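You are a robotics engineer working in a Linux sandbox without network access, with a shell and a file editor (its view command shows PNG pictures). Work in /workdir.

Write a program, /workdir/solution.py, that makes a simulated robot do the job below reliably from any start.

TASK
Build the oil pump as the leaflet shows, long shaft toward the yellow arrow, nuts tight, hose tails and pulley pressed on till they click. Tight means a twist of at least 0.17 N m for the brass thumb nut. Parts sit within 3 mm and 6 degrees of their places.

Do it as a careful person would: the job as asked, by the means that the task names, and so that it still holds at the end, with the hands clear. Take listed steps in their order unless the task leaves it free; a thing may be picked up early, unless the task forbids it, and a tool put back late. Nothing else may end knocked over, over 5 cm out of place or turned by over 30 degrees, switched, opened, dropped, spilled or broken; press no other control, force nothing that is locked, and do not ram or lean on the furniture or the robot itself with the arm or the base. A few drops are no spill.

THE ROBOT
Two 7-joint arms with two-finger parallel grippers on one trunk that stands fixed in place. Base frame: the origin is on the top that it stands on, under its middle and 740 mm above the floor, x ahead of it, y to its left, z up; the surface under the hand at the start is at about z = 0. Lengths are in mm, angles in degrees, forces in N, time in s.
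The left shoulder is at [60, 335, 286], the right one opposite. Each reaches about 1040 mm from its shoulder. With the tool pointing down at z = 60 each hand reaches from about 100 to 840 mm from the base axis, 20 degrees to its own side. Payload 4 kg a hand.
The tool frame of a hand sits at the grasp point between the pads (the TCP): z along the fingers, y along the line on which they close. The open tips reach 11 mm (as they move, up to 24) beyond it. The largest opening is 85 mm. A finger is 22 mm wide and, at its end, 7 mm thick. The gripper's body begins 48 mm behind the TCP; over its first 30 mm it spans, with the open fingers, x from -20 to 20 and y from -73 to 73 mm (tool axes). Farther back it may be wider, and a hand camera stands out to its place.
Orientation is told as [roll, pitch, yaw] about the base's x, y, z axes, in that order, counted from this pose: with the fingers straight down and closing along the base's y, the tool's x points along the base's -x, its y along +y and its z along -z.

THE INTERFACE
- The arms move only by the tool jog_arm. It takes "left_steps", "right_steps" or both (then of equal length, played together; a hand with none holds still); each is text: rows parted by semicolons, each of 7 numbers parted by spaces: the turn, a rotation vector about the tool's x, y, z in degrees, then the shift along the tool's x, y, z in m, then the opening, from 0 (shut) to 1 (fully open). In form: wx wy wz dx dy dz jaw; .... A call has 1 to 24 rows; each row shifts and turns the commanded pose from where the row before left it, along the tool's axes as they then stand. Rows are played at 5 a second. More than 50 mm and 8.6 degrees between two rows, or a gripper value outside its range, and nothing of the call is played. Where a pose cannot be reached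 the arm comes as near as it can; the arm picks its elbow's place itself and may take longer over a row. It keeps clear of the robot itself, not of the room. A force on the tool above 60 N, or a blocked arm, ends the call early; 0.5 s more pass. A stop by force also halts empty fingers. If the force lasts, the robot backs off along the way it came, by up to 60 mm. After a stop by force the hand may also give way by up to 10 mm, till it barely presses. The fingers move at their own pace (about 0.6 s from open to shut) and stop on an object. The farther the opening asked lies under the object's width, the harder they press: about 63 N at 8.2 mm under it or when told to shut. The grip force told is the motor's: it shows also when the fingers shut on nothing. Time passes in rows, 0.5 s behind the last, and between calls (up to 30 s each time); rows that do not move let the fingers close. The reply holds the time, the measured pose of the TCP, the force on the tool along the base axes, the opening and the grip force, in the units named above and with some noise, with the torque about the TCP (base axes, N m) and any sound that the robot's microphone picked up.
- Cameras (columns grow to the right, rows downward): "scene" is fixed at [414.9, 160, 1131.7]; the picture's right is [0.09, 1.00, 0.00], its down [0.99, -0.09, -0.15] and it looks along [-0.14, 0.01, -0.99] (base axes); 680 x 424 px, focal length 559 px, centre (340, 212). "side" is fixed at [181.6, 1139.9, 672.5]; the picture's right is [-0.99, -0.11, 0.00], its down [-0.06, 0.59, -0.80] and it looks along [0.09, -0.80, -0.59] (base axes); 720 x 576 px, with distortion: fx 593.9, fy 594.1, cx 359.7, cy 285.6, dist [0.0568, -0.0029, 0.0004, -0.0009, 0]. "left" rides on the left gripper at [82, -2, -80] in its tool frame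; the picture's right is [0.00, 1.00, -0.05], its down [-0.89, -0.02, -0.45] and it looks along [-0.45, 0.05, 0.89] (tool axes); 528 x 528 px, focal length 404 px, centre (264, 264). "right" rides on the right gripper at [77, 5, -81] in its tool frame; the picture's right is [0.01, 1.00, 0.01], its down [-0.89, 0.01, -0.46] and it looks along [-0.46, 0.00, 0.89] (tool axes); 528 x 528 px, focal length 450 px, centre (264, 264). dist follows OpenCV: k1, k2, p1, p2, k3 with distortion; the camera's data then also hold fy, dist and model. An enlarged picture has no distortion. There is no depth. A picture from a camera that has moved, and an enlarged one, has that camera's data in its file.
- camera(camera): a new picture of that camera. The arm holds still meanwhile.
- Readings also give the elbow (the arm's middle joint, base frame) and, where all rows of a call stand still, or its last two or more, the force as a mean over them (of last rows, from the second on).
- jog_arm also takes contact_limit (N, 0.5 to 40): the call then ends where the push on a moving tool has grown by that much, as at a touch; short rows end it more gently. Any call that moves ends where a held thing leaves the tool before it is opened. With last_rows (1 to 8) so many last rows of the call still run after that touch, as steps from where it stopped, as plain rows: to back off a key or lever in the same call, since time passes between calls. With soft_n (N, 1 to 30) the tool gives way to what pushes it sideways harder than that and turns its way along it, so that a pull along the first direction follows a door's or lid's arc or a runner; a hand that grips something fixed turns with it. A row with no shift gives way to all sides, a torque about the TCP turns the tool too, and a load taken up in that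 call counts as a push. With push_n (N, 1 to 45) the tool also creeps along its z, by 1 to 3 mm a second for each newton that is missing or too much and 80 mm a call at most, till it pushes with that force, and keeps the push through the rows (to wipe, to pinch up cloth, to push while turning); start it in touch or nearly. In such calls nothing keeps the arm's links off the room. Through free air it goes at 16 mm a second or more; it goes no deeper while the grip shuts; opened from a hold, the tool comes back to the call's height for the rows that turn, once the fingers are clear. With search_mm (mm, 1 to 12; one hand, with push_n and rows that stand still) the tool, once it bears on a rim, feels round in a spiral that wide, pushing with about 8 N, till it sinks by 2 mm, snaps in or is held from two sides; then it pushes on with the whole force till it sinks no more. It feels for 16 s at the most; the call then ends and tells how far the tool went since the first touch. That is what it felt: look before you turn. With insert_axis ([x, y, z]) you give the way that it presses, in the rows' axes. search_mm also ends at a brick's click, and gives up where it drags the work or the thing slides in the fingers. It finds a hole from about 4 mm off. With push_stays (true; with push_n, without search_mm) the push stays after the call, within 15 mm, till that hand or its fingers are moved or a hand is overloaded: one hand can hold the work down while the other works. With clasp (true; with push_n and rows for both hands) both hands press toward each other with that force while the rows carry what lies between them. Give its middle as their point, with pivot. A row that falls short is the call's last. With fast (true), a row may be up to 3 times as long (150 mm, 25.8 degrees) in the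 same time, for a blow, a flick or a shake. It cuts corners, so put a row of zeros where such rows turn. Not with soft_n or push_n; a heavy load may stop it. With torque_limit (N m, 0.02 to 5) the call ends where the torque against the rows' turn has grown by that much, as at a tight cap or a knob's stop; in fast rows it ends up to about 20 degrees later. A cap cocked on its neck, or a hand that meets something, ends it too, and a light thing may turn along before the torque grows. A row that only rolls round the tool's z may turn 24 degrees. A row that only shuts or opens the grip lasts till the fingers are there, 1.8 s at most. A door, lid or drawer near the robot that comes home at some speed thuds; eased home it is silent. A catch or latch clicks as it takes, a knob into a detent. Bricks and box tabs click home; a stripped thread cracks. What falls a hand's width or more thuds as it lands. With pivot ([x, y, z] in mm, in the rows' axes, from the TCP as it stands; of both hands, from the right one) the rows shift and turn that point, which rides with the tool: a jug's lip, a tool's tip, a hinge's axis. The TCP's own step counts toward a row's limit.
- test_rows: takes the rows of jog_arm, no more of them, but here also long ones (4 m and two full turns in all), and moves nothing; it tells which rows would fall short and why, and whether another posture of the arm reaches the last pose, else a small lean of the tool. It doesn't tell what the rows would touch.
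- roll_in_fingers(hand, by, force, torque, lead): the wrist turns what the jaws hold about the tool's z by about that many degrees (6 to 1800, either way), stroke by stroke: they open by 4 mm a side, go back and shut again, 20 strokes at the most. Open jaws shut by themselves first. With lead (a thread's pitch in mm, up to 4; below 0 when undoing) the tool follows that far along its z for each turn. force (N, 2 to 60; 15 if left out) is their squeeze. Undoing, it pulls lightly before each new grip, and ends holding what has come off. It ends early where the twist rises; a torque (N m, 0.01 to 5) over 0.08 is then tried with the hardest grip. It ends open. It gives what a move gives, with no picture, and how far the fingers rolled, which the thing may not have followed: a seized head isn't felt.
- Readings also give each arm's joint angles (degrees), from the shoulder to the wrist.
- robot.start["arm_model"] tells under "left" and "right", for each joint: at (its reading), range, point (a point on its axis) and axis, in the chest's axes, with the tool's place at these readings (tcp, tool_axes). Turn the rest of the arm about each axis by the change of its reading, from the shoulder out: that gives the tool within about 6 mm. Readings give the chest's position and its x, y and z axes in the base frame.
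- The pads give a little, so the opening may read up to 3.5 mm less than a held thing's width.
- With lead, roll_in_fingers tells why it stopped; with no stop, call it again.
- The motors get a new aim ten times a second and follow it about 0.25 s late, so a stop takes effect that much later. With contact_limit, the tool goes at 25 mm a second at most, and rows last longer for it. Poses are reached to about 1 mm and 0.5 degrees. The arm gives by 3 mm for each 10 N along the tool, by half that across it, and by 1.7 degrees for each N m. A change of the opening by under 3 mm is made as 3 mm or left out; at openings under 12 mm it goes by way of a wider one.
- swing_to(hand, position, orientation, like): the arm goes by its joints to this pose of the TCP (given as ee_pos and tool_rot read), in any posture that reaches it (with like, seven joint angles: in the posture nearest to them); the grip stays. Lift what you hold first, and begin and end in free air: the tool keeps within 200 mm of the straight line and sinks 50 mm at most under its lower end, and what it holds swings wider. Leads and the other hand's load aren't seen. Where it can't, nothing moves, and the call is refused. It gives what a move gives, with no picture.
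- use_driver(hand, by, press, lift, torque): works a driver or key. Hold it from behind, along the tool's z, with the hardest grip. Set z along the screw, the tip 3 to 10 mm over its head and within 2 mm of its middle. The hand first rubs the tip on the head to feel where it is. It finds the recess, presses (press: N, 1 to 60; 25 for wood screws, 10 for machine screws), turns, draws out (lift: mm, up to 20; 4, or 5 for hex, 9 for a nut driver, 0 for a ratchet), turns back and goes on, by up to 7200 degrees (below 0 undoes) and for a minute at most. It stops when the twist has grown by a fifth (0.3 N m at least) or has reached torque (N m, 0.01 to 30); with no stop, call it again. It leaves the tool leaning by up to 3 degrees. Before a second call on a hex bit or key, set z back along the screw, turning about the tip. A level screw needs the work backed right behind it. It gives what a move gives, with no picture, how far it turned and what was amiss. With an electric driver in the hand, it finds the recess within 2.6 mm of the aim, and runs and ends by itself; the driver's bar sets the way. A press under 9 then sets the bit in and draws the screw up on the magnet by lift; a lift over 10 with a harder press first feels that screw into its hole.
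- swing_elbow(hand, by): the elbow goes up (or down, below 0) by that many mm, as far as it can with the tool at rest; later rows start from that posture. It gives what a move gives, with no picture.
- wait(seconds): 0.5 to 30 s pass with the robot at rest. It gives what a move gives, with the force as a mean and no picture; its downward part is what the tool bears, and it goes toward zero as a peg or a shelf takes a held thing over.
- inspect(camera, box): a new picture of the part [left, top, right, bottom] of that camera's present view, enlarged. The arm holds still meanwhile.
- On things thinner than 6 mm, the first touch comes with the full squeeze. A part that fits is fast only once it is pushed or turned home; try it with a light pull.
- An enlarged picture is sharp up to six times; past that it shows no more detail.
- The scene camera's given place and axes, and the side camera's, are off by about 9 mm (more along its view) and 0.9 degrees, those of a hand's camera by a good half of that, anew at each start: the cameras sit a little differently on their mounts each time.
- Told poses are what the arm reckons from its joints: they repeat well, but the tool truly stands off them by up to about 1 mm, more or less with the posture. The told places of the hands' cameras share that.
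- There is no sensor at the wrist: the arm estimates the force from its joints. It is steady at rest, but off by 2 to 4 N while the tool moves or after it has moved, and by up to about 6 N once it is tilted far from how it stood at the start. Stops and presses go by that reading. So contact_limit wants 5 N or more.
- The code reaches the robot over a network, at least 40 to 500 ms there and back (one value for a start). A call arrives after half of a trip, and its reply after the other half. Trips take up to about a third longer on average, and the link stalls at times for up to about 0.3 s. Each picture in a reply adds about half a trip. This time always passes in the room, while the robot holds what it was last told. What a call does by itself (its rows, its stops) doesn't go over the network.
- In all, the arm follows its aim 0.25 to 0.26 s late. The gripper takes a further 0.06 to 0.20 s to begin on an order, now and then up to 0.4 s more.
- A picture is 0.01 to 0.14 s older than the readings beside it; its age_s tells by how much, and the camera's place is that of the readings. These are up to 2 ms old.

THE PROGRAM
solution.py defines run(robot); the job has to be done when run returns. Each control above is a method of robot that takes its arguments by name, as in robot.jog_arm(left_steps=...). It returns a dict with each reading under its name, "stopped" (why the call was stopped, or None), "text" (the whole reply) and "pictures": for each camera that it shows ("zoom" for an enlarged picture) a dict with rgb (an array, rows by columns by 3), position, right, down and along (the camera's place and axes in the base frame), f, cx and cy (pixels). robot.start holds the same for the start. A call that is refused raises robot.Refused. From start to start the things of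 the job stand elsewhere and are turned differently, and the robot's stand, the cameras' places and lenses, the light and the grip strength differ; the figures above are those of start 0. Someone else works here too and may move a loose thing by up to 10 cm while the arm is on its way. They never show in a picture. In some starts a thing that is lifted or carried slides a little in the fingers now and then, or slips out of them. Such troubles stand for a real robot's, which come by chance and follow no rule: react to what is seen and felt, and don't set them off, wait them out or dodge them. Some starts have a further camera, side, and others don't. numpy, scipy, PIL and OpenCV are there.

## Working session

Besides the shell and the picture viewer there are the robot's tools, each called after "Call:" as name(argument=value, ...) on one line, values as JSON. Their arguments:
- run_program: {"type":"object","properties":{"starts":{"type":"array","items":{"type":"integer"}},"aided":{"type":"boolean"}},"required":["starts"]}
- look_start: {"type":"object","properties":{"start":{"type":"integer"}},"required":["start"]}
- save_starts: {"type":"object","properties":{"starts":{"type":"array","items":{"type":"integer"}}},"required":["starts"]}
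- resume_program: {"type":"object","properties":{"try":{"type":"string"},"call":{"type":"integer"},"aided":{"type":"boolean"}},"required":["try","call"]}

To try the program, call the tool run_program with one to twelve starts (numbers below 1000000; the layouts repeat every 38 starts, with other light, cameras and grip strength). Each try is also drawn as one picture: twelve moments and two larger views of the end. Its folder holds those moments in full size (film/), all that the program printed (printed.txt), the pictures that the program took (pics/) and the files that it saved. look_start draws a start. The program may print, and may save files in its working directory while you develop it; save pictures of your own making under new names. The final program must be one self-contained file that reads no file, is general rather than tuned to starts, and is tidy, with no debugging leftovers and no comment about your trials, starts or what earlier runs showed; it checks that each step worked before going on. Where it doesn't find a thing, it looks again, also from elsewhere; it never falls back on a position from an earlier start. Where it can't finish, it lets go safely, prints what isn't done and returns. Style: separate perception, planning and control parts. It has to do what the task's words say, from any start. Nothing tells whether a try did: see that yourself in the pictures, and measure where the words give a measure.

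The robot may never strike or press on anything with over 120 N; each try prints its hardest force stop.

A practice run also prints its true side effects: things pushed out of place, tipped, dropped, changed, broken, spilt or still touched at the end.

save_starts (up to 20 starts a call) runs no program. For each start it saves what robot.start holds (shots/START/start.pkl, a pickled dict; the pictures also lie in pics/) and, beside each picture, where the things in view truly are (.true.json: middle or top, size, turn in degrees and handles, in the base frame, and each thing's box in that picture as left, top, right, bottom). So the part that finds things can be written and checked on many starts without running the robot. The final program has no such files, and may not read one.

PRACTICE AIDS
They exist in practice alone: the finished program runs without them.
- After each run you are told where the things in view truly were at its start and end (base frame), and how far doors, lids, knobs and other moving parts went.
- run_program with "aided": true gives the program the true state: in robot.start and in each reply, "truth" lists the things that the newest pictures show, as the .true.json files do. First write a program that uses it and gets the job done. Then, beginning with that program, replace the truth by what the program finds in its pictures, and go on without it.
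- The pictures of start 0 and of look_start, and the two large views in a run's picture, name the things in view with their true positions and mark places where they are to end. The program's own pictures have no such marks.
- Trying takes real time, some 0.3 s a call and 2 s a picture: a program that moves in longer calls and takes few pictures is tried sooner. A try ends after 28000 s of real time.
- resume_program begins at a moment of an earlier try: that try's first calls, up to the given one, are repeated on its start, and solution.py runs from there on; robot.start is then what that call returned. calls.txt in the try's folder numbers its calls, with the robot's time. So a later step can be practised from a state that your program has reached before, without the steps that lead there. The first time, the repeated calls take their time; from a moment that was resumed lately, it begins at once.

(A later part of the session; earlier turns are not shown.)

```bash
cd /workdir && wc -l src/*.py dev/*.py && cat src/80_job.py
```

```text
   109 src/00_head.py
   170 src/10_shape.py
   275 src/15_parts.py
   174 src/20_view.py
    88 src/22_bench.py
   143 src/25_fit.py
   151 src/28_measure.py
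   168 src/30_detect.py
    98 src/40_kin.py
    62 src/45_path.py
   415 src/50_plan.py
   183 src/60_arm.py
   153 src/70_cell.py
   359 src/80_job.py
    19 dev/b1.py
    19 dev/b2.py
     8 dev/b3.py
    38 dev/basic.py
    63 dev/collect.py
    71 dev/collect2.py
    16 dev/collect3.py
     5 dev/d1.py
    23 dev/d2.py
    26 dev/d3.py
    11 dev/d4.py
    19 dev/d5.py
    16 dev/d6.py
     6 dev/d7.py
    12 dev/d8.py
    97 dev/exp1.py
    25 dev/fake.py
    27 dev/log.py
    27 dev/m1.py
    17 dev/m2.py
    14 dev/m3.py
    64 dev/m4.py
    25 dev/m5.py
    12 dev/m6.py
    17 dev/p1.py
    21 dev/p2.py
    17 dev/p3.py
     5 dev/s1.py
     6 dev/s2.py
    64 dev/tools.py
    47 dev/trace.py
  3385 total
# ======================================================================================
# The job
# ======================================================================================

ATTEMPTS = 8              # for each part
PRESS_FORCE = 45.0
NUT_TORQUES = (0.45, 0.3)


class Handling(Workcell):
    """Taking loose parts, and putting them down."""

    def __init__(self, robot):
        super().__init__(robot)
        self.last_seen = {}   # kind: where one went missing

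    def miss(self, body, fallen=False):
        """Notes that a part is no longer where it was."""
        self.scene.loose = [other for other in self.scene.loose if np.linalg.norm(other.middle - body.middle) > 6]
        self.last_seen[body.kind] = body.middle
        if fallen:
            self.scene.upset.add(body.kind)

    def choose(self, kind, place):
        """(part, grasp) for the next part of a kind: straight to its place if that goes well, else to the bench."""
        scene = self.scene
        if kind in self.last_seen:
            self.search(self.last_seen.pop(kind), 90, [kind], 4)
        if not any(body.kind == kind and scene.doubted(body) < 2 for body in scene.loose):
            self.search(scene.pump.middle, 500, [kind], 12)
        planners = [GraspPlanner(scene, self.ready_arms, body, place) for body in scene.loose if body.kind == kind]
        options = []
        for direct, planner in itertools.product((True, False), planners):
            body = planner.moving
            in_the_way = body.skin[:, 2].min() > scene.pump.pose[2, 3] - 15
            extra = 70 * scene.doubted(body) - 200 * in_the_way + 70 * (not direct)
            if all(cost > extra + 50 * (not direct) for cost, _, _ in options):
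                grasp = planner.grasp(body, planner.seat_goals if direct else planner.bench_goals)
                options.append((grasp.cost + extra, body, grasp))
        cost, body, grasp = min(options, key=rating, default=(np.inf, None, None))
        if np.isinf(cost):
            for planner in planners:
                self.miss(planner.moving)
            raise Setback(f"no {PARTS[kind].name} was {'within reach' if planners else 'found'}")
        return body, grasp

    def take(self, body, grasp):
        """Looks at a part from close by, grips it and lifts it."""
        scene, arm = self.scene, grasp.arm
        arm.jaw, bench = grasp.opening, scene.bench
        arm.shunned.append(grasp.tool)
        self.go(arm, hovering(grasp.tool))
        expected = grasp.body.at(shifted(grasp.body.pose, (scene.bench - bench) * Z))
        others = scene.bodies(body)
        seen = recognise(expected, self.close_up(arm, expected, 25 if body.kind in GEARS else 14), others)
        if seen.score < (0.25 if scene.doubted(body) else 0.42):
            scene.doubts.append(body.middle)
            self.miss(body)
            raise Setback(f"the {PARTS[body.kind].name} was not where it had been")
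        scene.loose[scene.loose.index(body)] = seen
        if seen.kind != body.kind or gap(seen.pose, expected.pose)[1] > 45:
            arm.shunned.pop()
            seen.lead = 0.3
            raise Setback(f"the {PARTS[body.kind].name} had been mistaken")
        tool = carried_over(grasp.tool, grasp.body, seen)
        arm.move(tool @ pose(-55 * Z), 20, contact_limit=12)
        arm.move(tool, 5, contact_limit=9)
        if gap(arm.pose, tool)[0] < 3:
            arm.grip(0)
        if not 0.52 * grasp.width < arm.opening < grasp.width + 3:
            arm.grip(grasp.opening)
            arm.move(hovering(tool), 20)
            scene.doubts.append(seen.middle)
            self.miss(seen, fallen=True)
            raise Setback(f"the {PARTS[body.kind].name} was not gripped")
        arm.shunned.pop()
        scene.loose.remove(seen)
        view = self.close_up(arm, seen, 4)
        held, bias = measure_held(seen, view, others, arm.pose, False), pose()
        if is_upright(seen):
            standing = measure_loose(seen, [view], others)
            held = measure_held(standing, view, others, arm.pose, False)
            if max(gap(held.pose, standing.pose)) < 3:
                bias = inverse(held.pose) @ standing.pose
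        arm.load = Load(held.at(inverse(arm.pose) @ held.pose), bias, arm.opening)
        arm.move(shifted(arm.pose, 25 * Z), 6)

    def check_load(self, arm):
        """Measures how the part now sits in the fingers."""
        body = arm.load.body.at(arm.pose @ arm.load.body.pose)
        seen = measure_held(body, self.close_up(arm, body, 8), [self.scene.pump], arm.pose, True)
        if seen.score > 0.25:
            arm.load.body = seen.at(inverse(arm.pose) @ seen.pose)

    def destination(self, arm, place, on_bench=False):
        """Where the part in the hand is best put, on its seat or on the bench; None if it cannot be."""
        held = arm.held()
        planner = GraspPlanner(self.scene, self.ready_arms, held, place)
        goals = planner.bench_goals if on_bench else planner.seat_goals
        return planner.destination(arm, held, arm.pose, arm.opening, goals)[1]

    def put_down(self, arm, place):
        """Sets the part on the bench where it can best be taken again."""
        goal = self.destination(arm, place, on_bench=True)
        if goal is None:
            raise Setback(f"there was no room to put the {PARTS[arm.load.body.kind].name} down")
        arm.shunned.append(goal.pose @ inverse(arm.load.pose))
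        self.go(arm, shifted(goal.pose, 25 * Z) @ inverse(arm.load.pose))
        arm.shunned.pop()
        self.check_load(arm)
        tool = goal.pose @ inverse(arm.load.pose)
        arm.move(shifted(tool, 12 * Z), 5, contact_limit=9)
        arm.move(shifted(tool, -1.5 * Z), 2, contact_limit=6)
        self.scene.loose.append(goal)
        arm.let_go()

    def fetch(self, kind, place):
        """(arm, goal) once a part of this kind is in a hand in such a way that it can go to its place."""
        for _ in range(4):
            for arm in self.ready_arms:
                if arm.load:
                    self.put_down(arm, place)
            body, grasp = self.choose(kind, place)
            self.take(body, grasp)
            goal = self.destination(grasp.arm, place) if grasp.direct else None
            if goal:
                return grasp.arm, goal
        raise Setback(f"no hand could bring the {PARTS[kind].name} to its place")


class Assembly(Handling):
    """Fitting the parts to the pump, one after the other."""

    def build(self):
        self.get_ready()
        self.search(self.scene.pump.middle, 500, list(PARTS), 9)
        for kind, part in PARTS.items():
            for place in part.places:
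                self.fit(kind, place)

    def fit(self, kind, place):
        """Fetches a part, puts it in, and makes sure by sight and touch that it is home."""
        scene, yaw, trouble = self.scene, None, None
        for _ in range(ATTEMPTS):
            try:
                felt_home = False
                if yaw is None:
                    arm, goal = self.fetch(kind, place)
                    yaw, felt_home = self.insert(arm, place, goal)
                seen = self.examine(arm, kind, place, yaw)
                rise = np.inf if seen is None else scene.pump.local(seen.pose[:3, 3])[2] - PARTS[kind].home
                if not (felt_home and rise < 2):
                    rise = self.drive_home(arm, kind, place, yaw, seen, felt_home)
                if abs(rise) < 2:
                    scene.build_in(kind, place, seen or scene.seat(kind, place, yaw=yaw))
                    return
                stuck, yaw = scene.seat(kind, place, PARTS[kind].home + max(rise, 0), yaw), None
                if rise > 0 and seen:
                    scene.loose.append(stuck)
                else:
                    self.miss(stuck, fallen=True)
                raise Setback(f"the {PARTS[kind].name} did not go home")
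            except Setback as setback:
                trouble = setback
                print(f"Trying again: {setback}.")
                if isinstance(setback, Dropped):
                    self.miss(setback.body, fallen=True)
                    if np.linalg.norm(scene.pump.local(setback.body.pose[:3, 3])[:2] - place) < 8:
                        arm, yaw = self.last_used, scene.yaw_of(setback.body)
        raise trouble

    def insert(self, arm, place, goal):
        """Puts the part in the hand into its place and lets go.  Gives its turn, and whether it was felt to go home."""
        scene, kind, part = self.scene, goal.kind, PARTS[goal.kind]
        for attempt in range(3):
            yaw = scene.yaw_of(goal)
            if kind == "short gear":
                driving = heading(scene.fitted["long gear", SHAFTS[0]][:, 0])
                yaw += wrap(TOOTH_PITCH / 2 - driving - yaw, TOOTH_PITCH)

            def tool_at(height):
                return scene.seat(kind, place, height, yaw).pose @ inverse(arm.load.pose)

            self.go(arm, tool_at(part.mouth + 22), 100)
            self.check_load(arm)
            if max(gap(tool_at(part.mouth + 22), arm.pose)) < 4 or self.still_fits(arm, place, yaw):
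                arm.move(tool_at(part.mouth + 8), 8)
                around = scene.pump.world((*place, min(part.mouth, COVER_TOP)))
                view = self.without_robot(arm.look(around, 50 if goal.reach < 60 else 100), arm, 0)
                scene.anchor(measure_pump(scene.pump, view, [arm.held()]).pose)
                arm.move(tool_at(part.mouth + 3), 5, contact_limit=10)
                clicks = arm.clicks
                if self.lower_in(arm, part, tool_at, attempt):
                    if part.fit == "thread":
                        return yaw, self.run_down(arm, place)
                    arm.let_go()
                    return yaw, part.fit == "loose" or part.fit == "snap" and arm.clicks > clicks
                arm.shunned.append(tool_at(part.release))
                arm.move(raised(arm.pose, tool_at(part.mouth + 22)[2, 3]), 8)
            goal = self.destination(arm, place)
            if goal is None:
                break
        raise Setback(f"the {part.name} did not go in")

    def still_fits(self, arm, place, yaw):
        """Whether a part that has slid in the fingers can still be seated with this turn."""
        held = arm.held()
        planner = GraspPlanner(self.scene, self.ready_arms, held, place)
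        tool = self.scene.seat(held.kind, place, planner.part.release, yaw).pose @ inverse(arm.load.pose)
        return bool(planner.seat_goals(held, arm.pose)) and np.isfinite(planner.release_cost(arm, tool, arm.opening))

    def lower_in(self, arm, part, tool_at, attempt):
        """Lowers the part into what guides it, feeling for the way.  Tells whether it is in far enough to let go."""
        clicks = arm.clicks

        def height():
            return self.scene.pump.local(arm.held().pose[:3, 3])[2]

        def pressed():
            return arm.clicks > clicks or height() < part.release + (0.3 if part.fit == "tight" else -3)

        arm.move(tool_at(part.release - 0.5), 3, contact_limit=6 if part.fit == "thread" else 10)
        if part.fit == "thread":
            if height() > part.mouth - 1.2:
                arm.push(8, [arm.pose] * 8, search_mm=2)
            return height() < part.mouth - 1.2 + attempt
        if part.fit != "loose":
            if height() > part.mouth - 0.3 or attempt and height() > part.mouth - 2:
                arm.push(20, [arm.pose] * 8, search_mm=3)
            if not pressed():
                arm.press(PRESS_FORCE, pressed)
            return height() < part.mouth - 3
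        for effort in range(4):
            if height() < part.home + 2:
                break
            if effort == 1:
                axis, swing = arm.held().pose, 20 if part.period == TOOTH_PITCH else 2
                arm.push(8, [axis @ pose(rotation=turn(Z * swing * np.sin(phase))) @ inverse(axis) @ arm.pose
                             for phase in np.linspace(0, 2 * np.pi, 21)])
            else:
                arm.push(15, [arm.pose] * 8, search_mm=3)
        return height() < part.home + 2 + 2 * attempt

    def run_down(self, arm, place):
        """Screws the nut between the fingers down its stud, and leaves it.  Tells whether it came tight."""
        top = self.scene.pump.world((*place, STUD_TOP))
        rotation = turn_onto(arm.pose[:3, 2], -Z) @ arm.pose[:3, :3]
        floor = self.scene.pump.world((*place, COVER_TOP + 7))[2] + fingertip(25 * self.scene.pump.scale)
        arm.load, tight = None, False
        for call in range(6):
            start = pose((*top[:2], max(arm.pose[2, 3], floor)), rotation)
            if call or gap(arm.pose, start)[0] > 1.5:
                arm.grip(25 * self.scene.pump.scale + 8)
                arm.move(start, 5)
            arm.call("roll_in_fingers", hand=arm.hand, by=7 * STROKE, lead=self.scene.pump.scale,
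                     torque=NUT_TORQUES[call > 2])
            arm.jaw, tight = arm.opening, "torque asked for" in (arm.stopped or "")
            if tight:
                break
        arm.grip(25 * self.scene.pump.scale + 8)
        arm.rise(45)
        return tight

    def examine(self, arm, kind, place, yaw):
        """The part as it is seen at its place, or None.  A second look is taken from another side."""
        scene = self.scene
        for look in range(2):
            seat = scene.seat(kind, place, yaw=yaw)
            if look or arm is not self.last_used or gap(arm.pose, seat.pose)[0] > 200:
                arm.jaw = 40.0
                self.go(arm, max(calibration_poses(scene, arm.kinematics, 70), key=lambda tool: gap(tool, arm.pose)[1]))
            view = self.close_up(arm, seat, max(15, 50 - seat.reach))
            scene.anchor(measure_pump(scene.pump, view, [seat]).pose)
            seat = scene.seat(kind, place, yaw=yaw)
            seen = measure_seated(seat, view, [scene.pump.at(shifted(scene.pump.pose, -Z))])
            if seen.score > 0.33 and (kind != "bush" or is_bronze(view, seen.world(circle(8.2, 13.9)))):
                return seen
        return None

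    def drive_home(self, arm, kind, place, yaw, seen, felt_home):
        """Presses or screws a part home.  Gives how far above home it is then felt; below it if it is not there."""
        scene, part = self.scene, PARTS[kind]
        if kind == "bush" and seen is None:
            return -np.inf
        force = PRESS_FORCE if part.fit in ("tight", "snap") else 22
        rise = max(self.press_on(scene.seat(kind, place, yaw=yaw), crown, force) for crown in part.crowns)
        if part.fit == "thread" and rise > -2 and (rise > 2 or not felt_home):
            self.tighten_anew(scene.seat(kind, place, part.home + rise), place)
            rise = self.press_on(scene.seat(kind, place), part.crowns[0], force)
        return rise

    def press_on(self, seat, crown, force):
        """Presses on a point of a part's top with shut fingers.  Gives how far above home that point then is."""
        scene, part, pump = self.scene, PARTS[seat.kind], self.scene.pump
        _, tool, arm = min(((*plan_touch(scene, arm, [seat.world(crown)], 0), arm) for arm in self.ready_arms),
                           key=lambda option: option[0] - 12 * (option[2] is self.last_used))
        if tool is None:
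            raise Setback(f"no hand could press on the {part.name}")
        arm.jaw = 0.0
        self.go(arm, shifted(tool, (part.mouth - part.home + 20) * Z), 100)
        tool = scene.pump.pose @ inverse(pump.pose) @ tool
        arm.grip(0)
        clicks = arm.clicks

        def rise():
            return (arm.pose[2, 3] - tool[2, 3]) / pump.scale

        arm.move(shifted(tool, -3 * Z), 3, contact_limit=8)
        if rise() > -2.5:
            arm.press(force, lambda: arm.clicks > clicks or rise() < (-3 if part.fit == "snap" else 0.3))
        felt = rise()
        arm.rise(50)
        return felt

    def tighten_anew(self, nut, place):
        """Backs a nut off a little, so that its thread can catch, and screws it down again."""
        scene = self.scene
        planner = GraspPlanner(scene, self.ready_arms, nut, place)
        grasp, pump = planner.grasp(nut, planner.seat_goals), scene.pump
        if np.isinf(grasp.cost):
            raise Setback("no hand could reach the nut")
        arm = grasp.arm
        goal = planner.destination(arm, nut, grasp.tool, grasp.width, planner.seat_goals)[1]
        tool = pose(nut.pose[:3, 3], goal.pose[:3, :3]) @ inverse(nut.pose) @ grasp.tool
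        arm.jaw = grasp.width + 8
        self.go(arm, shifted(tool, 50 * Z), 100)
        arm.move(scene.pump.pose @ inverse(pump.pose) @ tool, 5, contact_limit=9)
        arm.call("roll_in_fingers", hand=arm.hand, by=-3 * STROKE, lead=-pump.scale, force=60)
        if not self.run_down(arm, place):
            raise Setback("the nut did not come tight")

    def unfinished(self):
        fitted = self.scene.fitted if self.scene else {}
        return [part.name for kind, part in PARTS.items() for place in part.places if (kind, place) not in fitted]

    def clear_hands(self):
        """Puts down what is still held, and takes the hands away from the work."""
        for arm in self.ready_arms:
            for _ in range(3):
                if arm.load:
                    with contextlib.suppress(Setback):
                        self.put_down(arm, PARTS[arm.load.body.kind].places[0])
            if arm.load:
                with contextlib.suppress(Setback):
                    arm.move(resting(arm.held(), self.scene.bench).pose @ inverse(arm.load.pose), 5, contact_limit=7)
                    arm.let_go()
        if self.last_used:
            idle = self.other(self.last_used)
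            self.last_used.travel(plan_parking(self.scene, self.last_used, swept_spheres(idle.kinematics, [idle.joints])))


def run(robot):
    job = Assembly(robot)
    try:
        job.build()
        print("The oil pump is built.")
    except (Setback, robot.Refused) as trouble:
        print(f"Stopped: {trouble}. Not fitted: {', '.join(job.unfinished())}.")
    job.clear_hands()
```

```bash
cd /workdir && cat src/60_arm.py src/70_cell.py dev/log.py dev/trace.py
```

```text
# ======================================================================================
# Control
# ======================================================================================

class Setback(Exception):
    """A step did not work out and has to be tried anew."""


class Dropped(Setback):
    """The part has left the fingers."""

    def __init__(self, body):
        super().__init__(f"the {PARTS[body.kind].name} slipped out of the fingers")
        self.body = body


@dataclass
class Load:
    """A part in the fingers."""
    body: Body                # in the tool's frame, as the camera sees it
    bias: np.ndarray          # from there to where it truly is
    width: float

    @property
    def pose(self):
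        return self.body.pose @ self.bias


class Arm:
    """One arm with its gripper and camera."""

    def __init__(self, robot, hand):
        self.robot, self.hand = robot, hand
        self.kinematics = Kinematics(robot.start, hand)
        self.jaw, self.load, self.clicks = WIDEST, None, 0
        self._read(robot.start)
        self.correction = np.eye(4)
        self.lens = View(robot.start["pictures"][hand])
        self.mount = inverse(self.pose) @ self.lens.told
        self.lens.usable = ~self.lens.cover([self.fingers()], 4)
        self.pump_pose = None     # where this arm reckons the pump to be
        self.shunned = []         # tool poses that did not work

    def _read(self, reply):
        rotation = Rotation.from_euler("xyz", reply[f"{self.hand}_tool_rot"], degrees=True).as_matrix()
        self.pose = pose(reply[f"{self.hand}_ee_pos"], rotation @ TOOL_DOWN)
        self.joints = np.array(reply[f"{self.hand}_joint angles"], float)
        self.force = np.array(reply[f"{self.hand}_force"], float)
        self.opening = float(reply[f"{self.hand}_opening"])
        self.stopped = reply["stopped"]
        self.clicks += any(sound in reply["text"].partition("heard:")[2] for sound in ("snap", "click"))

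    def call(self, control, **arguments):
        self._read(getattr(self.robot, control)(**arguments))
        if self.load and self.opening < self.load.width - 2.5:
            load, self.load = self.load, None
            self.grip(0)
            if self.opening < 3:
                raise Dropped(load.body.at(self.pose @ load.pose))
            self.load = Load(load.body, load.bias, self.opening)

    def play(self, poses, **options):
        """Moves through tool poses, one to a row.  Tells whether all rows were played."""
        for k in range(0, len(poses), 24):
            rows = []
            for a, b in itertools.pairwise([poses[k - 1] if k else self.pose] + poses[k:k + 24]):
                step = inverse(a) @ b
                numbers = (*turn_vector(step[:3, :3]), *step[:3, 3] / 1000, self.jaw / WIDEST)
                rows.append(" ".join(f"{number:.6f}" for number in numbers))
            self.call("jog_arm", **{f"{self.hand}_steps": "; ".join(rows)}, **options)
            if self.stopped or max(gap(self.pose, b)) > 15:
                return False
        return True

    def move(self, goal, step=ROW_MM, **options):
        return self.play(straight(self.pose, goal, step), **options)

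    def rest(self):
        self.call("wait", seconds=0.5)

    def settle(self, goal, within=0.6):
        """Works off what is left of the way to a pose in free air."""
        for _ in range(3):
            distance, angle = gap(self.pose, goal)
            if distance < within and angle < within / 2 or not self.move(goal, 12):
                break

    def swing(self, goal):
        """Goes to a pose joint by joint, which also sets the elbow upright.  Tells whether it could."""
        angles = Rotation.from_matrix(goal[:3, :3] @ TOOL_DOWN).as_euler("xyz", degrees=True)
        try:
            self.call("swing_to", hand=self.hand, position=goal[:3, 3].round(2).tolist(),
                      orientation=angles.round(2).tolist(), like=self.kinematics.posture(goal).round(1).tolist())
        except self.robot.Refused:
            return False
        return not self.stopped

    def travel(self, route):
        """Follows a route: by rows, or by swings if rows would tip the elbow over.  Tells whether it arrived."""
        goal, height = route.goal, route.height
        path = transit(self.kinematics, self.joints, self.pose, goal, height, route.tuck)
        if not self.kinematics.keeps_elbow_up(self.joints, path):
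            height += 40
            if self.pose[2, 3] < height - 5:
                self.move(raised(self.pose, height))
            for waypoint in swing_stages(self.kinematics, self.joints, path, height):
                if not self.swing(waypoint):
                    break
            path = transit(self.kinematics, self.joints, self.pose, goal, height,
                           route.tuck * (gap(self.pose, raised(goal, height))[0] > 100))
        if self.play(path):
            self.settle(goal, 2.0)
        return gap(self.pose, goal)[0] < 5

    def grip(self, opening):
        self.jaw = float(np.clip(opening, 0, WIDEST))
        self.play([self.pose])

    def rise(self, distance):
        self.move(shifted(self.pose, distance * Z), 20)

    def push(self, force, poses, **options):
        """Pushes straight down while the tool goes through these poses."""
        axis = [round(float(value), 5) for value in -Z @ self.pose[:3, :3]]
        self.play(poses, push_n=force, insert_axis=axis, **options)

    def press(self, force, done):
        """Pushes down ever harder, up to this force, until `done()`, giving way sideways; then eases off."""
        idle, given = self.force, np.zeros(3)
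        for share in (0.45, 0.75, 1.0, 1.0):
            give = (self.force - idle) * (0.15, 0.15, 0)
            given += give
            self.push(share * force, [shifted(self.pose, give)] * 5)
            if done():
                break
        self.push(8, straight(self.pose, shifted(self.pose, -given), 2) + [shifted(self.pose, -given)] * 6)

    def fingers(self):
        return gripper(self.pose, self.opening, whole=False)

    def held(self):
        return self.load.body.at(self.pose @ self.load.pose)

    def let_go(self):
        """Opens the fingers, and lifts them clear of the part."""
        top = self.held().skin[:, 2].max()
        self.load = None
        self.grip(self.opening + 8)
        self.rise(max(45, top + 15 - self.fingers().skin[:, 2].min()))

    def look(self, point=None, radius=None):
        """A new view from the hand: the whole picture, or enlarged round a point."""
        if point is None:
            return View(self.robot.camera(camera=self.hand)["pictures"][self.hand], self.correction)
        lens = self.lens.seen_from(self.pose @ self.mount @ self.correction)
        size = min(lens.usable.shape)
        half = int(np.clip(radius * lens.pixels_per_mm(point), size / 12, size / 2))
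        u, v = np.clip(lens.project(point), half, size - half).astype(int).tolist()
        return self._enlarged([u - half, v - half, u + half, v + half])

    def look_sharply(self):
        """The whole picture at twice the detail."""
        size = min(self.lens.usable.shape)
        side = size * 6 // 11
        corners = itertools.product((0, size - side), repeat=2)
        tiles = [self._enlarged([u, v, u + side, v + side]) for u, v in corners]
        return stitched(self.look(), tiles)

    def _enlarged(self, box):
        return View(self.robot.inspect(camera=self.hand, box=box)["pictures"]["zoom"], self.correction)

    def spheres(self):
        return self.kinematics.spheres(self.joints)

    def distrust(self, tool):
        """The cost of a pose near which things have gone wrong."""
        return 40 * sum(d < 20 and a < 35 for d, a in (gap(tool, shunned) for shunned in self.shunned))

    def reluctance(self, tool):
        """The cost of bringing this hand to a pose from where it is."""
        return self.distrust(tool) + abs(self.kinematics.posture(tool) - self.joints).max() / 40


class Workcell:
    """Both arms and what they know of the bench: moving about, and looking for things."""

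    def __init__(self, robot):
        self.robot = robot
        self.arms = {hand: Arm(robot, hand) for hand in HANDS}
        self.scene = None
        self.last_used = None

    @property
    def ready_arms(self):
        return [arm for arm in self.arms.values() if arm.pump_pose is not None]

    def other(self, arm):
        return next(other for other in self.arms.values() if other is not arm)

    def go(self, arm, goal, above_bench=150.0):
        """Brings a hand to a pose in free air, after the other arm has made way."""
        scene, idle = self.scene, self.other(arm)
        route = plan_route(scene, arm, goal, scene.bench + above_bench)
        if idle is self.last_used or arm_gap(swept_spheres(idle.kinematics, [idle.joints]), route.spheres) < 50:
            retreat = plan_parking(scene, idle, route.spheres)
            if arm_gap(retreat.spheres, swept_spheres(arm.kinematics, [arm.joints])) < 25:
                arm.travel(plan_parking(scene, arm, retreat.spheres))
                route = plan_route(scene, arm, goal, scene.bench + above_bench)
            idle.travel(retreat)
        self.last_used = arm
        if arm.pump_pose is not None:
            scene.anchor(arm.pump_pose)
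        if not arm.travel(route):
            arm.shunned.append(goal)
            raise Setback(f"the {arm.hand} hand did not get where it was sent")

    def without_robot(self, view, arm=None, margin=8):
        """The view with the arms, and the fingers of the hand that took it, marked as of no use."""
        for each in self.arms.values():
            centres, radii = each.spheres()
            view.hide_spheres(centres[:UPPER_ARM + 3] if each is arm else centres, radii + margin)
        if arm:
            view.usable &= ~view.cover([arm.fingers()], margin / 2)
        return view

    def close_up(self, arm, body, margin):
        return self.without_robot(arm.look(body.middle, body.reach + margin), arm, 0)

    def get_ready(self):
        """Finds the pump's base and lets each hand measure it."""
        pictures = self.robot.start["pictures"]
        for attempt in range(3):
            if not self.ready_arms:
                if attempt:
                    pictures = {name: self.robot.camera(camera=name)["pictures"][name] for name in pictures}
                self.find_pump(pictures)
            for arm in sorted(self.arms.values(), key=lambda arm: gap(arm.pose, self.scene.pump.pose)[0]):
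                if arm not in self.ready_arms:
                    with contextlib.suppress(Setback):
                        self.calibrate(arm, 105 - 25 * attempt)
        if not self.ready_arms:
            raise Setback("the pump's base could not be measured")

    def find_pump(self, pictures):
        views = {name: self.without_robot(View(picture), self.arms.get(name), 12) for name, picture in pictures.items()}
        evidence = [View(picture) for picture in pictures.values()]
        score, x, y, yaw = spot_pump(evidence)
        for arm, swing in itertools.product(self.arms.values(), (1, -2)):
            if score > 0.14:
                break
            rotation = turn(X * (-25 if arm.hand == "left" else 25) * swing) @ arm.pose[:3, :3]
            arm.move(pose(arm.pose[:3, 3], rotation))
            evidence.append(arm.look())
            score, x, y, yaw = spot_pump(evidence)
        if score == 0:
            raise Setback("the pump's base was not found")
        shoulders = [arm.kinematics.shoulder for arm in self.arms.values()]
        self.scene = scene = Scene(Body("base", pose((x, y, 28), turn(Z * yaw)), 0.96), shoulders)
        for name in sorted(views, key=lambda name: name != "scene"):
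            free = bare_bench(views[name], scene.relief.likely_bench(scene.bench))
            scene.relief.carve(views[name], free, scene.bench, 8 if name in HANDS else 20)
        scene.relief.lower([scene.pump.middle, 0 * X] + shoulders, (150, 130, 130, 130), (0, 0, 0, 0))
        for arm in self.arms.values():
            centres, radii = arm.spheres()
            scene.relief.lower(centres, radii + 20, centres[:, 2] - radii - 20)

    def calibrate(self, arm, spin):
        """Measures the base, by sight and touch, together with the seat of this hand's camera."""
        scene = self.scene
        left, middle, right = calibration_poses(scene, arm.kinematics, spin)
        arm.jaw, views, pad_views = 30.0, [], []
        for tool in sorted([left, right], key=arm.reluctance) + [middle]:
            self.go(arm, tool, 160)
            arm.grip(arm.jaw)
            views.append(self.without_robot(arm.look(scene.pump.middle, 90), arm))
            pads = Body("pads", arm.pose, shape=pads_shape(arm.opening))
            pad_views.append((arm.look(pads.middle, 32), pads))
        results = [(*calibrate(views, scene.pump, *pair, 15), pair) for pair in pad_views]
        base, correction, pair = max(results, key=lambda result: result[0].score)
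        if base.score < 0.5:
            raise Setback("the pump's base was not recognised")
        scene.pump, arm.correction, arm.jaw = base, correction, 8.0
        _, tool = plan_touch(scene, arm, base.world([(0, 24, 0), (0, -24, 0)]), arm.jaw)
        if tool is not None:
            self.go(arm, shifted(tool, 60 * Z), 100)
            arm.move(shifted(tool, 7 * Z), 20)
            if not arm.move(shifted(tool, -8 * Z), 1.5, contact_limit=6):
                arm.push(8, [arm.pose] * 4)
                felt = base.at(shifted(base.pose, Z * (arm.pose[2, 3] - tool[2, 3])))
                result = calibrate(views, felt, *pair, 0.01)
                if result[0].score > base.score - 0.15:
                    scene.pump, arm.correction = result
            arm.rise(60)
        arm.pump_pose = scene.pump.pose

    def watch(self, arm):
        """Takes a sharp view from where the hand is, and brings the scene up to date with it."""
        scene = self.scene
        arm.rest()
        view = self.without_robot(arm.look_sharply(), arm, 4)
        bare = bare_bench(view, scene.relief.likely_bench(scene.bench))
        if bare.any():
            Finder(view, bare, scene).update()
        known = view.cover([scene.pump] + scene.loose, 12) & view.usable
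        scene.relief.carve(view, bare | known, scene.bench, 2)
        return view

    def search(self, centre, spread, kinds, most_views):
        """Looks over the bench, first near a centre, until all parts of these kinds are known."""
        scene, grid = self.scene, self.scene.relief.grid
        points = grid.points(scene.bench)
        away = np.linalg.norm((points - centre)[..., :2], axis=-1)
        interest = np.exp(-away / spread) + 0.01 * np.exp(-away / 500)
        for count in range(most_views):
            if all(map(scene.knows_all, kinds)):
                break
            low = morph(scene.relief.height < 100, cv2.MORPH_DILATE, 3)
            weights = interest * np.where(low, 1.0, 0.1) * morph(scene.relief.bench, cv2.MORPH_DILATE, 8)
            target = points[np.unravel_index(ndimage.gaussian_filter(weights, 10).argmax(), grid.shape)]
            options, distance = [], min(490, 280 + spread + 60 * count)
            for arm in self.ready_arms:
                merit, tool = plan_vantage(scene, arm, target, distance, points[::3, ::3].reshape(-1, 3),
                                           weights[::3, ::3].ravel())
                options.append((merit + 8 * (arm is self.last_used), arm, tool))
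            _, arm, tool = max(options, key=rating)
            interest[np.linalg.norm(points - target, axis=-1) < 130] *= 0.4
            if tool is not None:
                arm.jaw = WIDEST
                arm.shunned.append(tool)
                with contextlib.suppress(Setback):
                    self.go(arm, tool, 250)
                view = self.watch(arm)
                view.usable = morph(view.usable, cv2.MORPH_ERODE, 25)
                interest[view.shows(view.project(points), 60) & (unit(view.eye - points)[..., 2] > 0.65)] *= 0.08


import pickle,time,builtins,os,traceback
from PIL import Image
np.set_printoptions(suppress=True,precision=2,linewidth=200)
_log=open('log.txt','w'); _t0=time.time(); _n=[0]
def log(*a): builtins.print('%.0f #%d'%(time.time()-_t0,_n[0]),*[round(float(x),3) if isinstance(x,(float,np.floating)) else x for x in a],file=_log,flush=True)
def snap(tag,v,bodies=(),others=()):
    im=v.rgb.copy()
    for b,col in zip(bodies,itertools.cycle([(255,0,0),(0,90,255),(255,0,255),(0,255,255)])):
        rows=visible_edges(b,v,[o for o in list(others)+list(bodies) if o is not b])
        for u in v.project(b.world(rows[:,:3])): cv2.circle(im,(int(round(u[0]*16)),int(round(u[1]*16))),18,col,-1,cv2.LINE_AA,4)
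    Image.fromarray(im).save('d%03d_%s.jpg'%(_n[0],tag.replace(' ','')),quality=88)
class Spy:
    def __init__(s,r): s.r=r; s.start=r.start; s.Refused=r.Refused; s.truth={}; s.last=None
    def __getattr__(s,name):
        f=getattr(s.r,name)
        def g(**k):
            _n[0]+=1
            try: r=f(**k)
            except Exception as e: log('REFUSED',name,str(e)[:300]); raise
            s.last=r
            if name not in('camera','inspect','wait'):
                h=k.get('hand') or ('left' if 'left_steps' in k else 'right')
                rest=[l for l in r['text'].split('\n') if l and 'joints allow' not in l and not l.startswith(('left_','right_','t:','chest'))]
                if h+'_ee_pos' in r: log('  ',name[:4],h[0],k.get(h+'_steps','').count(';')+1,{a:b for a,b in k.items() if 'steps' not in a and a not in('hand','insert_axis')} or '','t',r['t'],r[h+'_ee_pos'],r[h+'_tool_rot'],'F',r[h+'_force'],'M',r[h+'_moment'],'o',r[h+'_opening'],r[h+'_finger_force'],'q3',r[h+'_joint angles'][2],r['stopped'] or '',' | '.join(rest)[:400])
                else: log(name,r['text'][:300])
            return r
        return g
def pack(v): return dict(rgb=cv2.imencode('.png',v.rgb)[1],f=v.f,centre=v.centre,told=v.told,pose=v.pose,usable=np.packbits(v.usable))
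def pb(b): return (b.kind,b.pose,b.scale,b.score)
def keep(tag,v,**k): pickle.dump(dict(view=pack(v),**k),open('k%03d_%s.pkl'%(_n[0],tag.replace(' ','')),'wb'))
JOB=[None]
def hook(owner,name,before=None,after=None):
    g=owner if isinstance(owner,dict) else None; f=g[name] if g else getattr(owner,name)
    def w(*a,**k):
        t=time.time()
        try: before and before(*a,**k)
        except Exception: log('HOOK',traceback.format_exc())
        r=f(*a,**k)
        try: after and after(r,*a,**k)
        except Exception: log('HOOK',traceback.format_exc())
        return r
    if g: g[name]=w
    else: setattr(owner,name,w)
G=globals()
def st(): s=JOB[0].scene; return dict(pump=pb(s.pump),loose=[pb(b) for b in s.loose],fitted=dict(s.fitted),upset=set(s.upset))
def _rec(r,b,v,o): log('recognise',b.kind,'->',r.kind,r.middle-b.middle,'ang',gap(r.pose,b.pose)[1],'tilt',angle_between(r.axis,Z),'score',r.score); snap(b.kind+'_loose',v,[r],o); keep('loose',v,b=pb(b),r=pb(r),**st())
hook(G,'recognise',after=_rec)
def _held(r,b,v,o,tool,slid):
    log('held',slid,(r.middle-b.middle)@tool[:3,:3],turn_vector(r.pose[:3,:3]@b.pose[:3,:3].T)@tool[:3,:3],'score',r.score); snap(b.kind+'_held',v,[r],o); keep('held',v,b=pb(b),r=pb(r),tool=tool,**st())
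hook(G,'measure_held',after=_held)
def _pump(r,p,v,o): log('pump',p.local(r.pose[:3,3]),'score',r.score); snap('pump',v,[r],o)
hook(G,'measure_pump',after=_pump)
def _seat(r,b,v,o): log('seated',b.kind,rel(b.pose,r.pose),'score',r.score); snap(b.kind+'_seat',v,[r],o); keep('seat',v,b=pb(b),r=pb(r),**st())
hook(G,'measure_seated',after=_seat)
hook(Finder,'update',before=lambda f:keep('watch',f.view,height=f.scene.relief.height.astype(np.int16),**st()),after=lambda r,f:(log('found',[(b.kind[:2],*b.middle[:2].round().astype(int).tolist()) for b in f.scene.loose]),snap('watch',f.view,f.scene.loose)))
hook(Workcell,'calibrate',after=lambda r,c,a,s:log('calibrated',a.hand,c.scene.pump.pose[:3,3],heading(c.scene.pump.pose[:,0]),c.scene.pump.scale,c.scene.pump.score))
def _fit(j,kind,place):
    log('=====',kind,place)
    arms={h:{k:v for k,v in vars(a).items() if k not in('robot','kinematics','lens','load')} for h,a in j.arms.items()}
    pickle.dump(dict(arms=arms,last=j.last_used.hand,height=j.scene.relief.height.astype(np.int16),bench=j.scene.relief.bench,n=_n[0],**st()),open('s%03d_%s.pkl'%(_n[0],kind.replace(' ','')),'wb'))
hook(Assembly,'fit',before=_fit)
hook(Handling,'choose',after=lambda r,j,k,p:log('chosen',r[1].arm.hand,'cost',r[1].cost,'direct',r[1].direct,'open',r[1].opening,'width',r[1].width,'tilt',angle_between(r[1].tool[:3,2],-Z),r[0].middle))
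hook(Assembly,'lower_in',after=lambda r,j,a,*_:log('lowered',r,j.scene.pump.local(a.held().pose[:3,3])))
hook(Assembly,'press_on',after=lambda r,*_:log('felt rise',r))
hook(Handling,'put_down',before=lambda *_:log('put down'))
def print(*a): log('PRINT',*a); builtins.print(*a)
def run(robot):
    try:
        pickle.dump(robot.start,open('start.pkl','wb'))
        robot=Spy(robot); job=JOB[0]=Assembly(robot)
        try: job.build(); print('The oil pump is built.')
        except (Setback,robot.Refused) as e: print('Stopped:',e,len(job.unfinished()))
        job.clear_hands()
    except Exception: log(traceback.format_exc()); builtins.print('CRASH')
```

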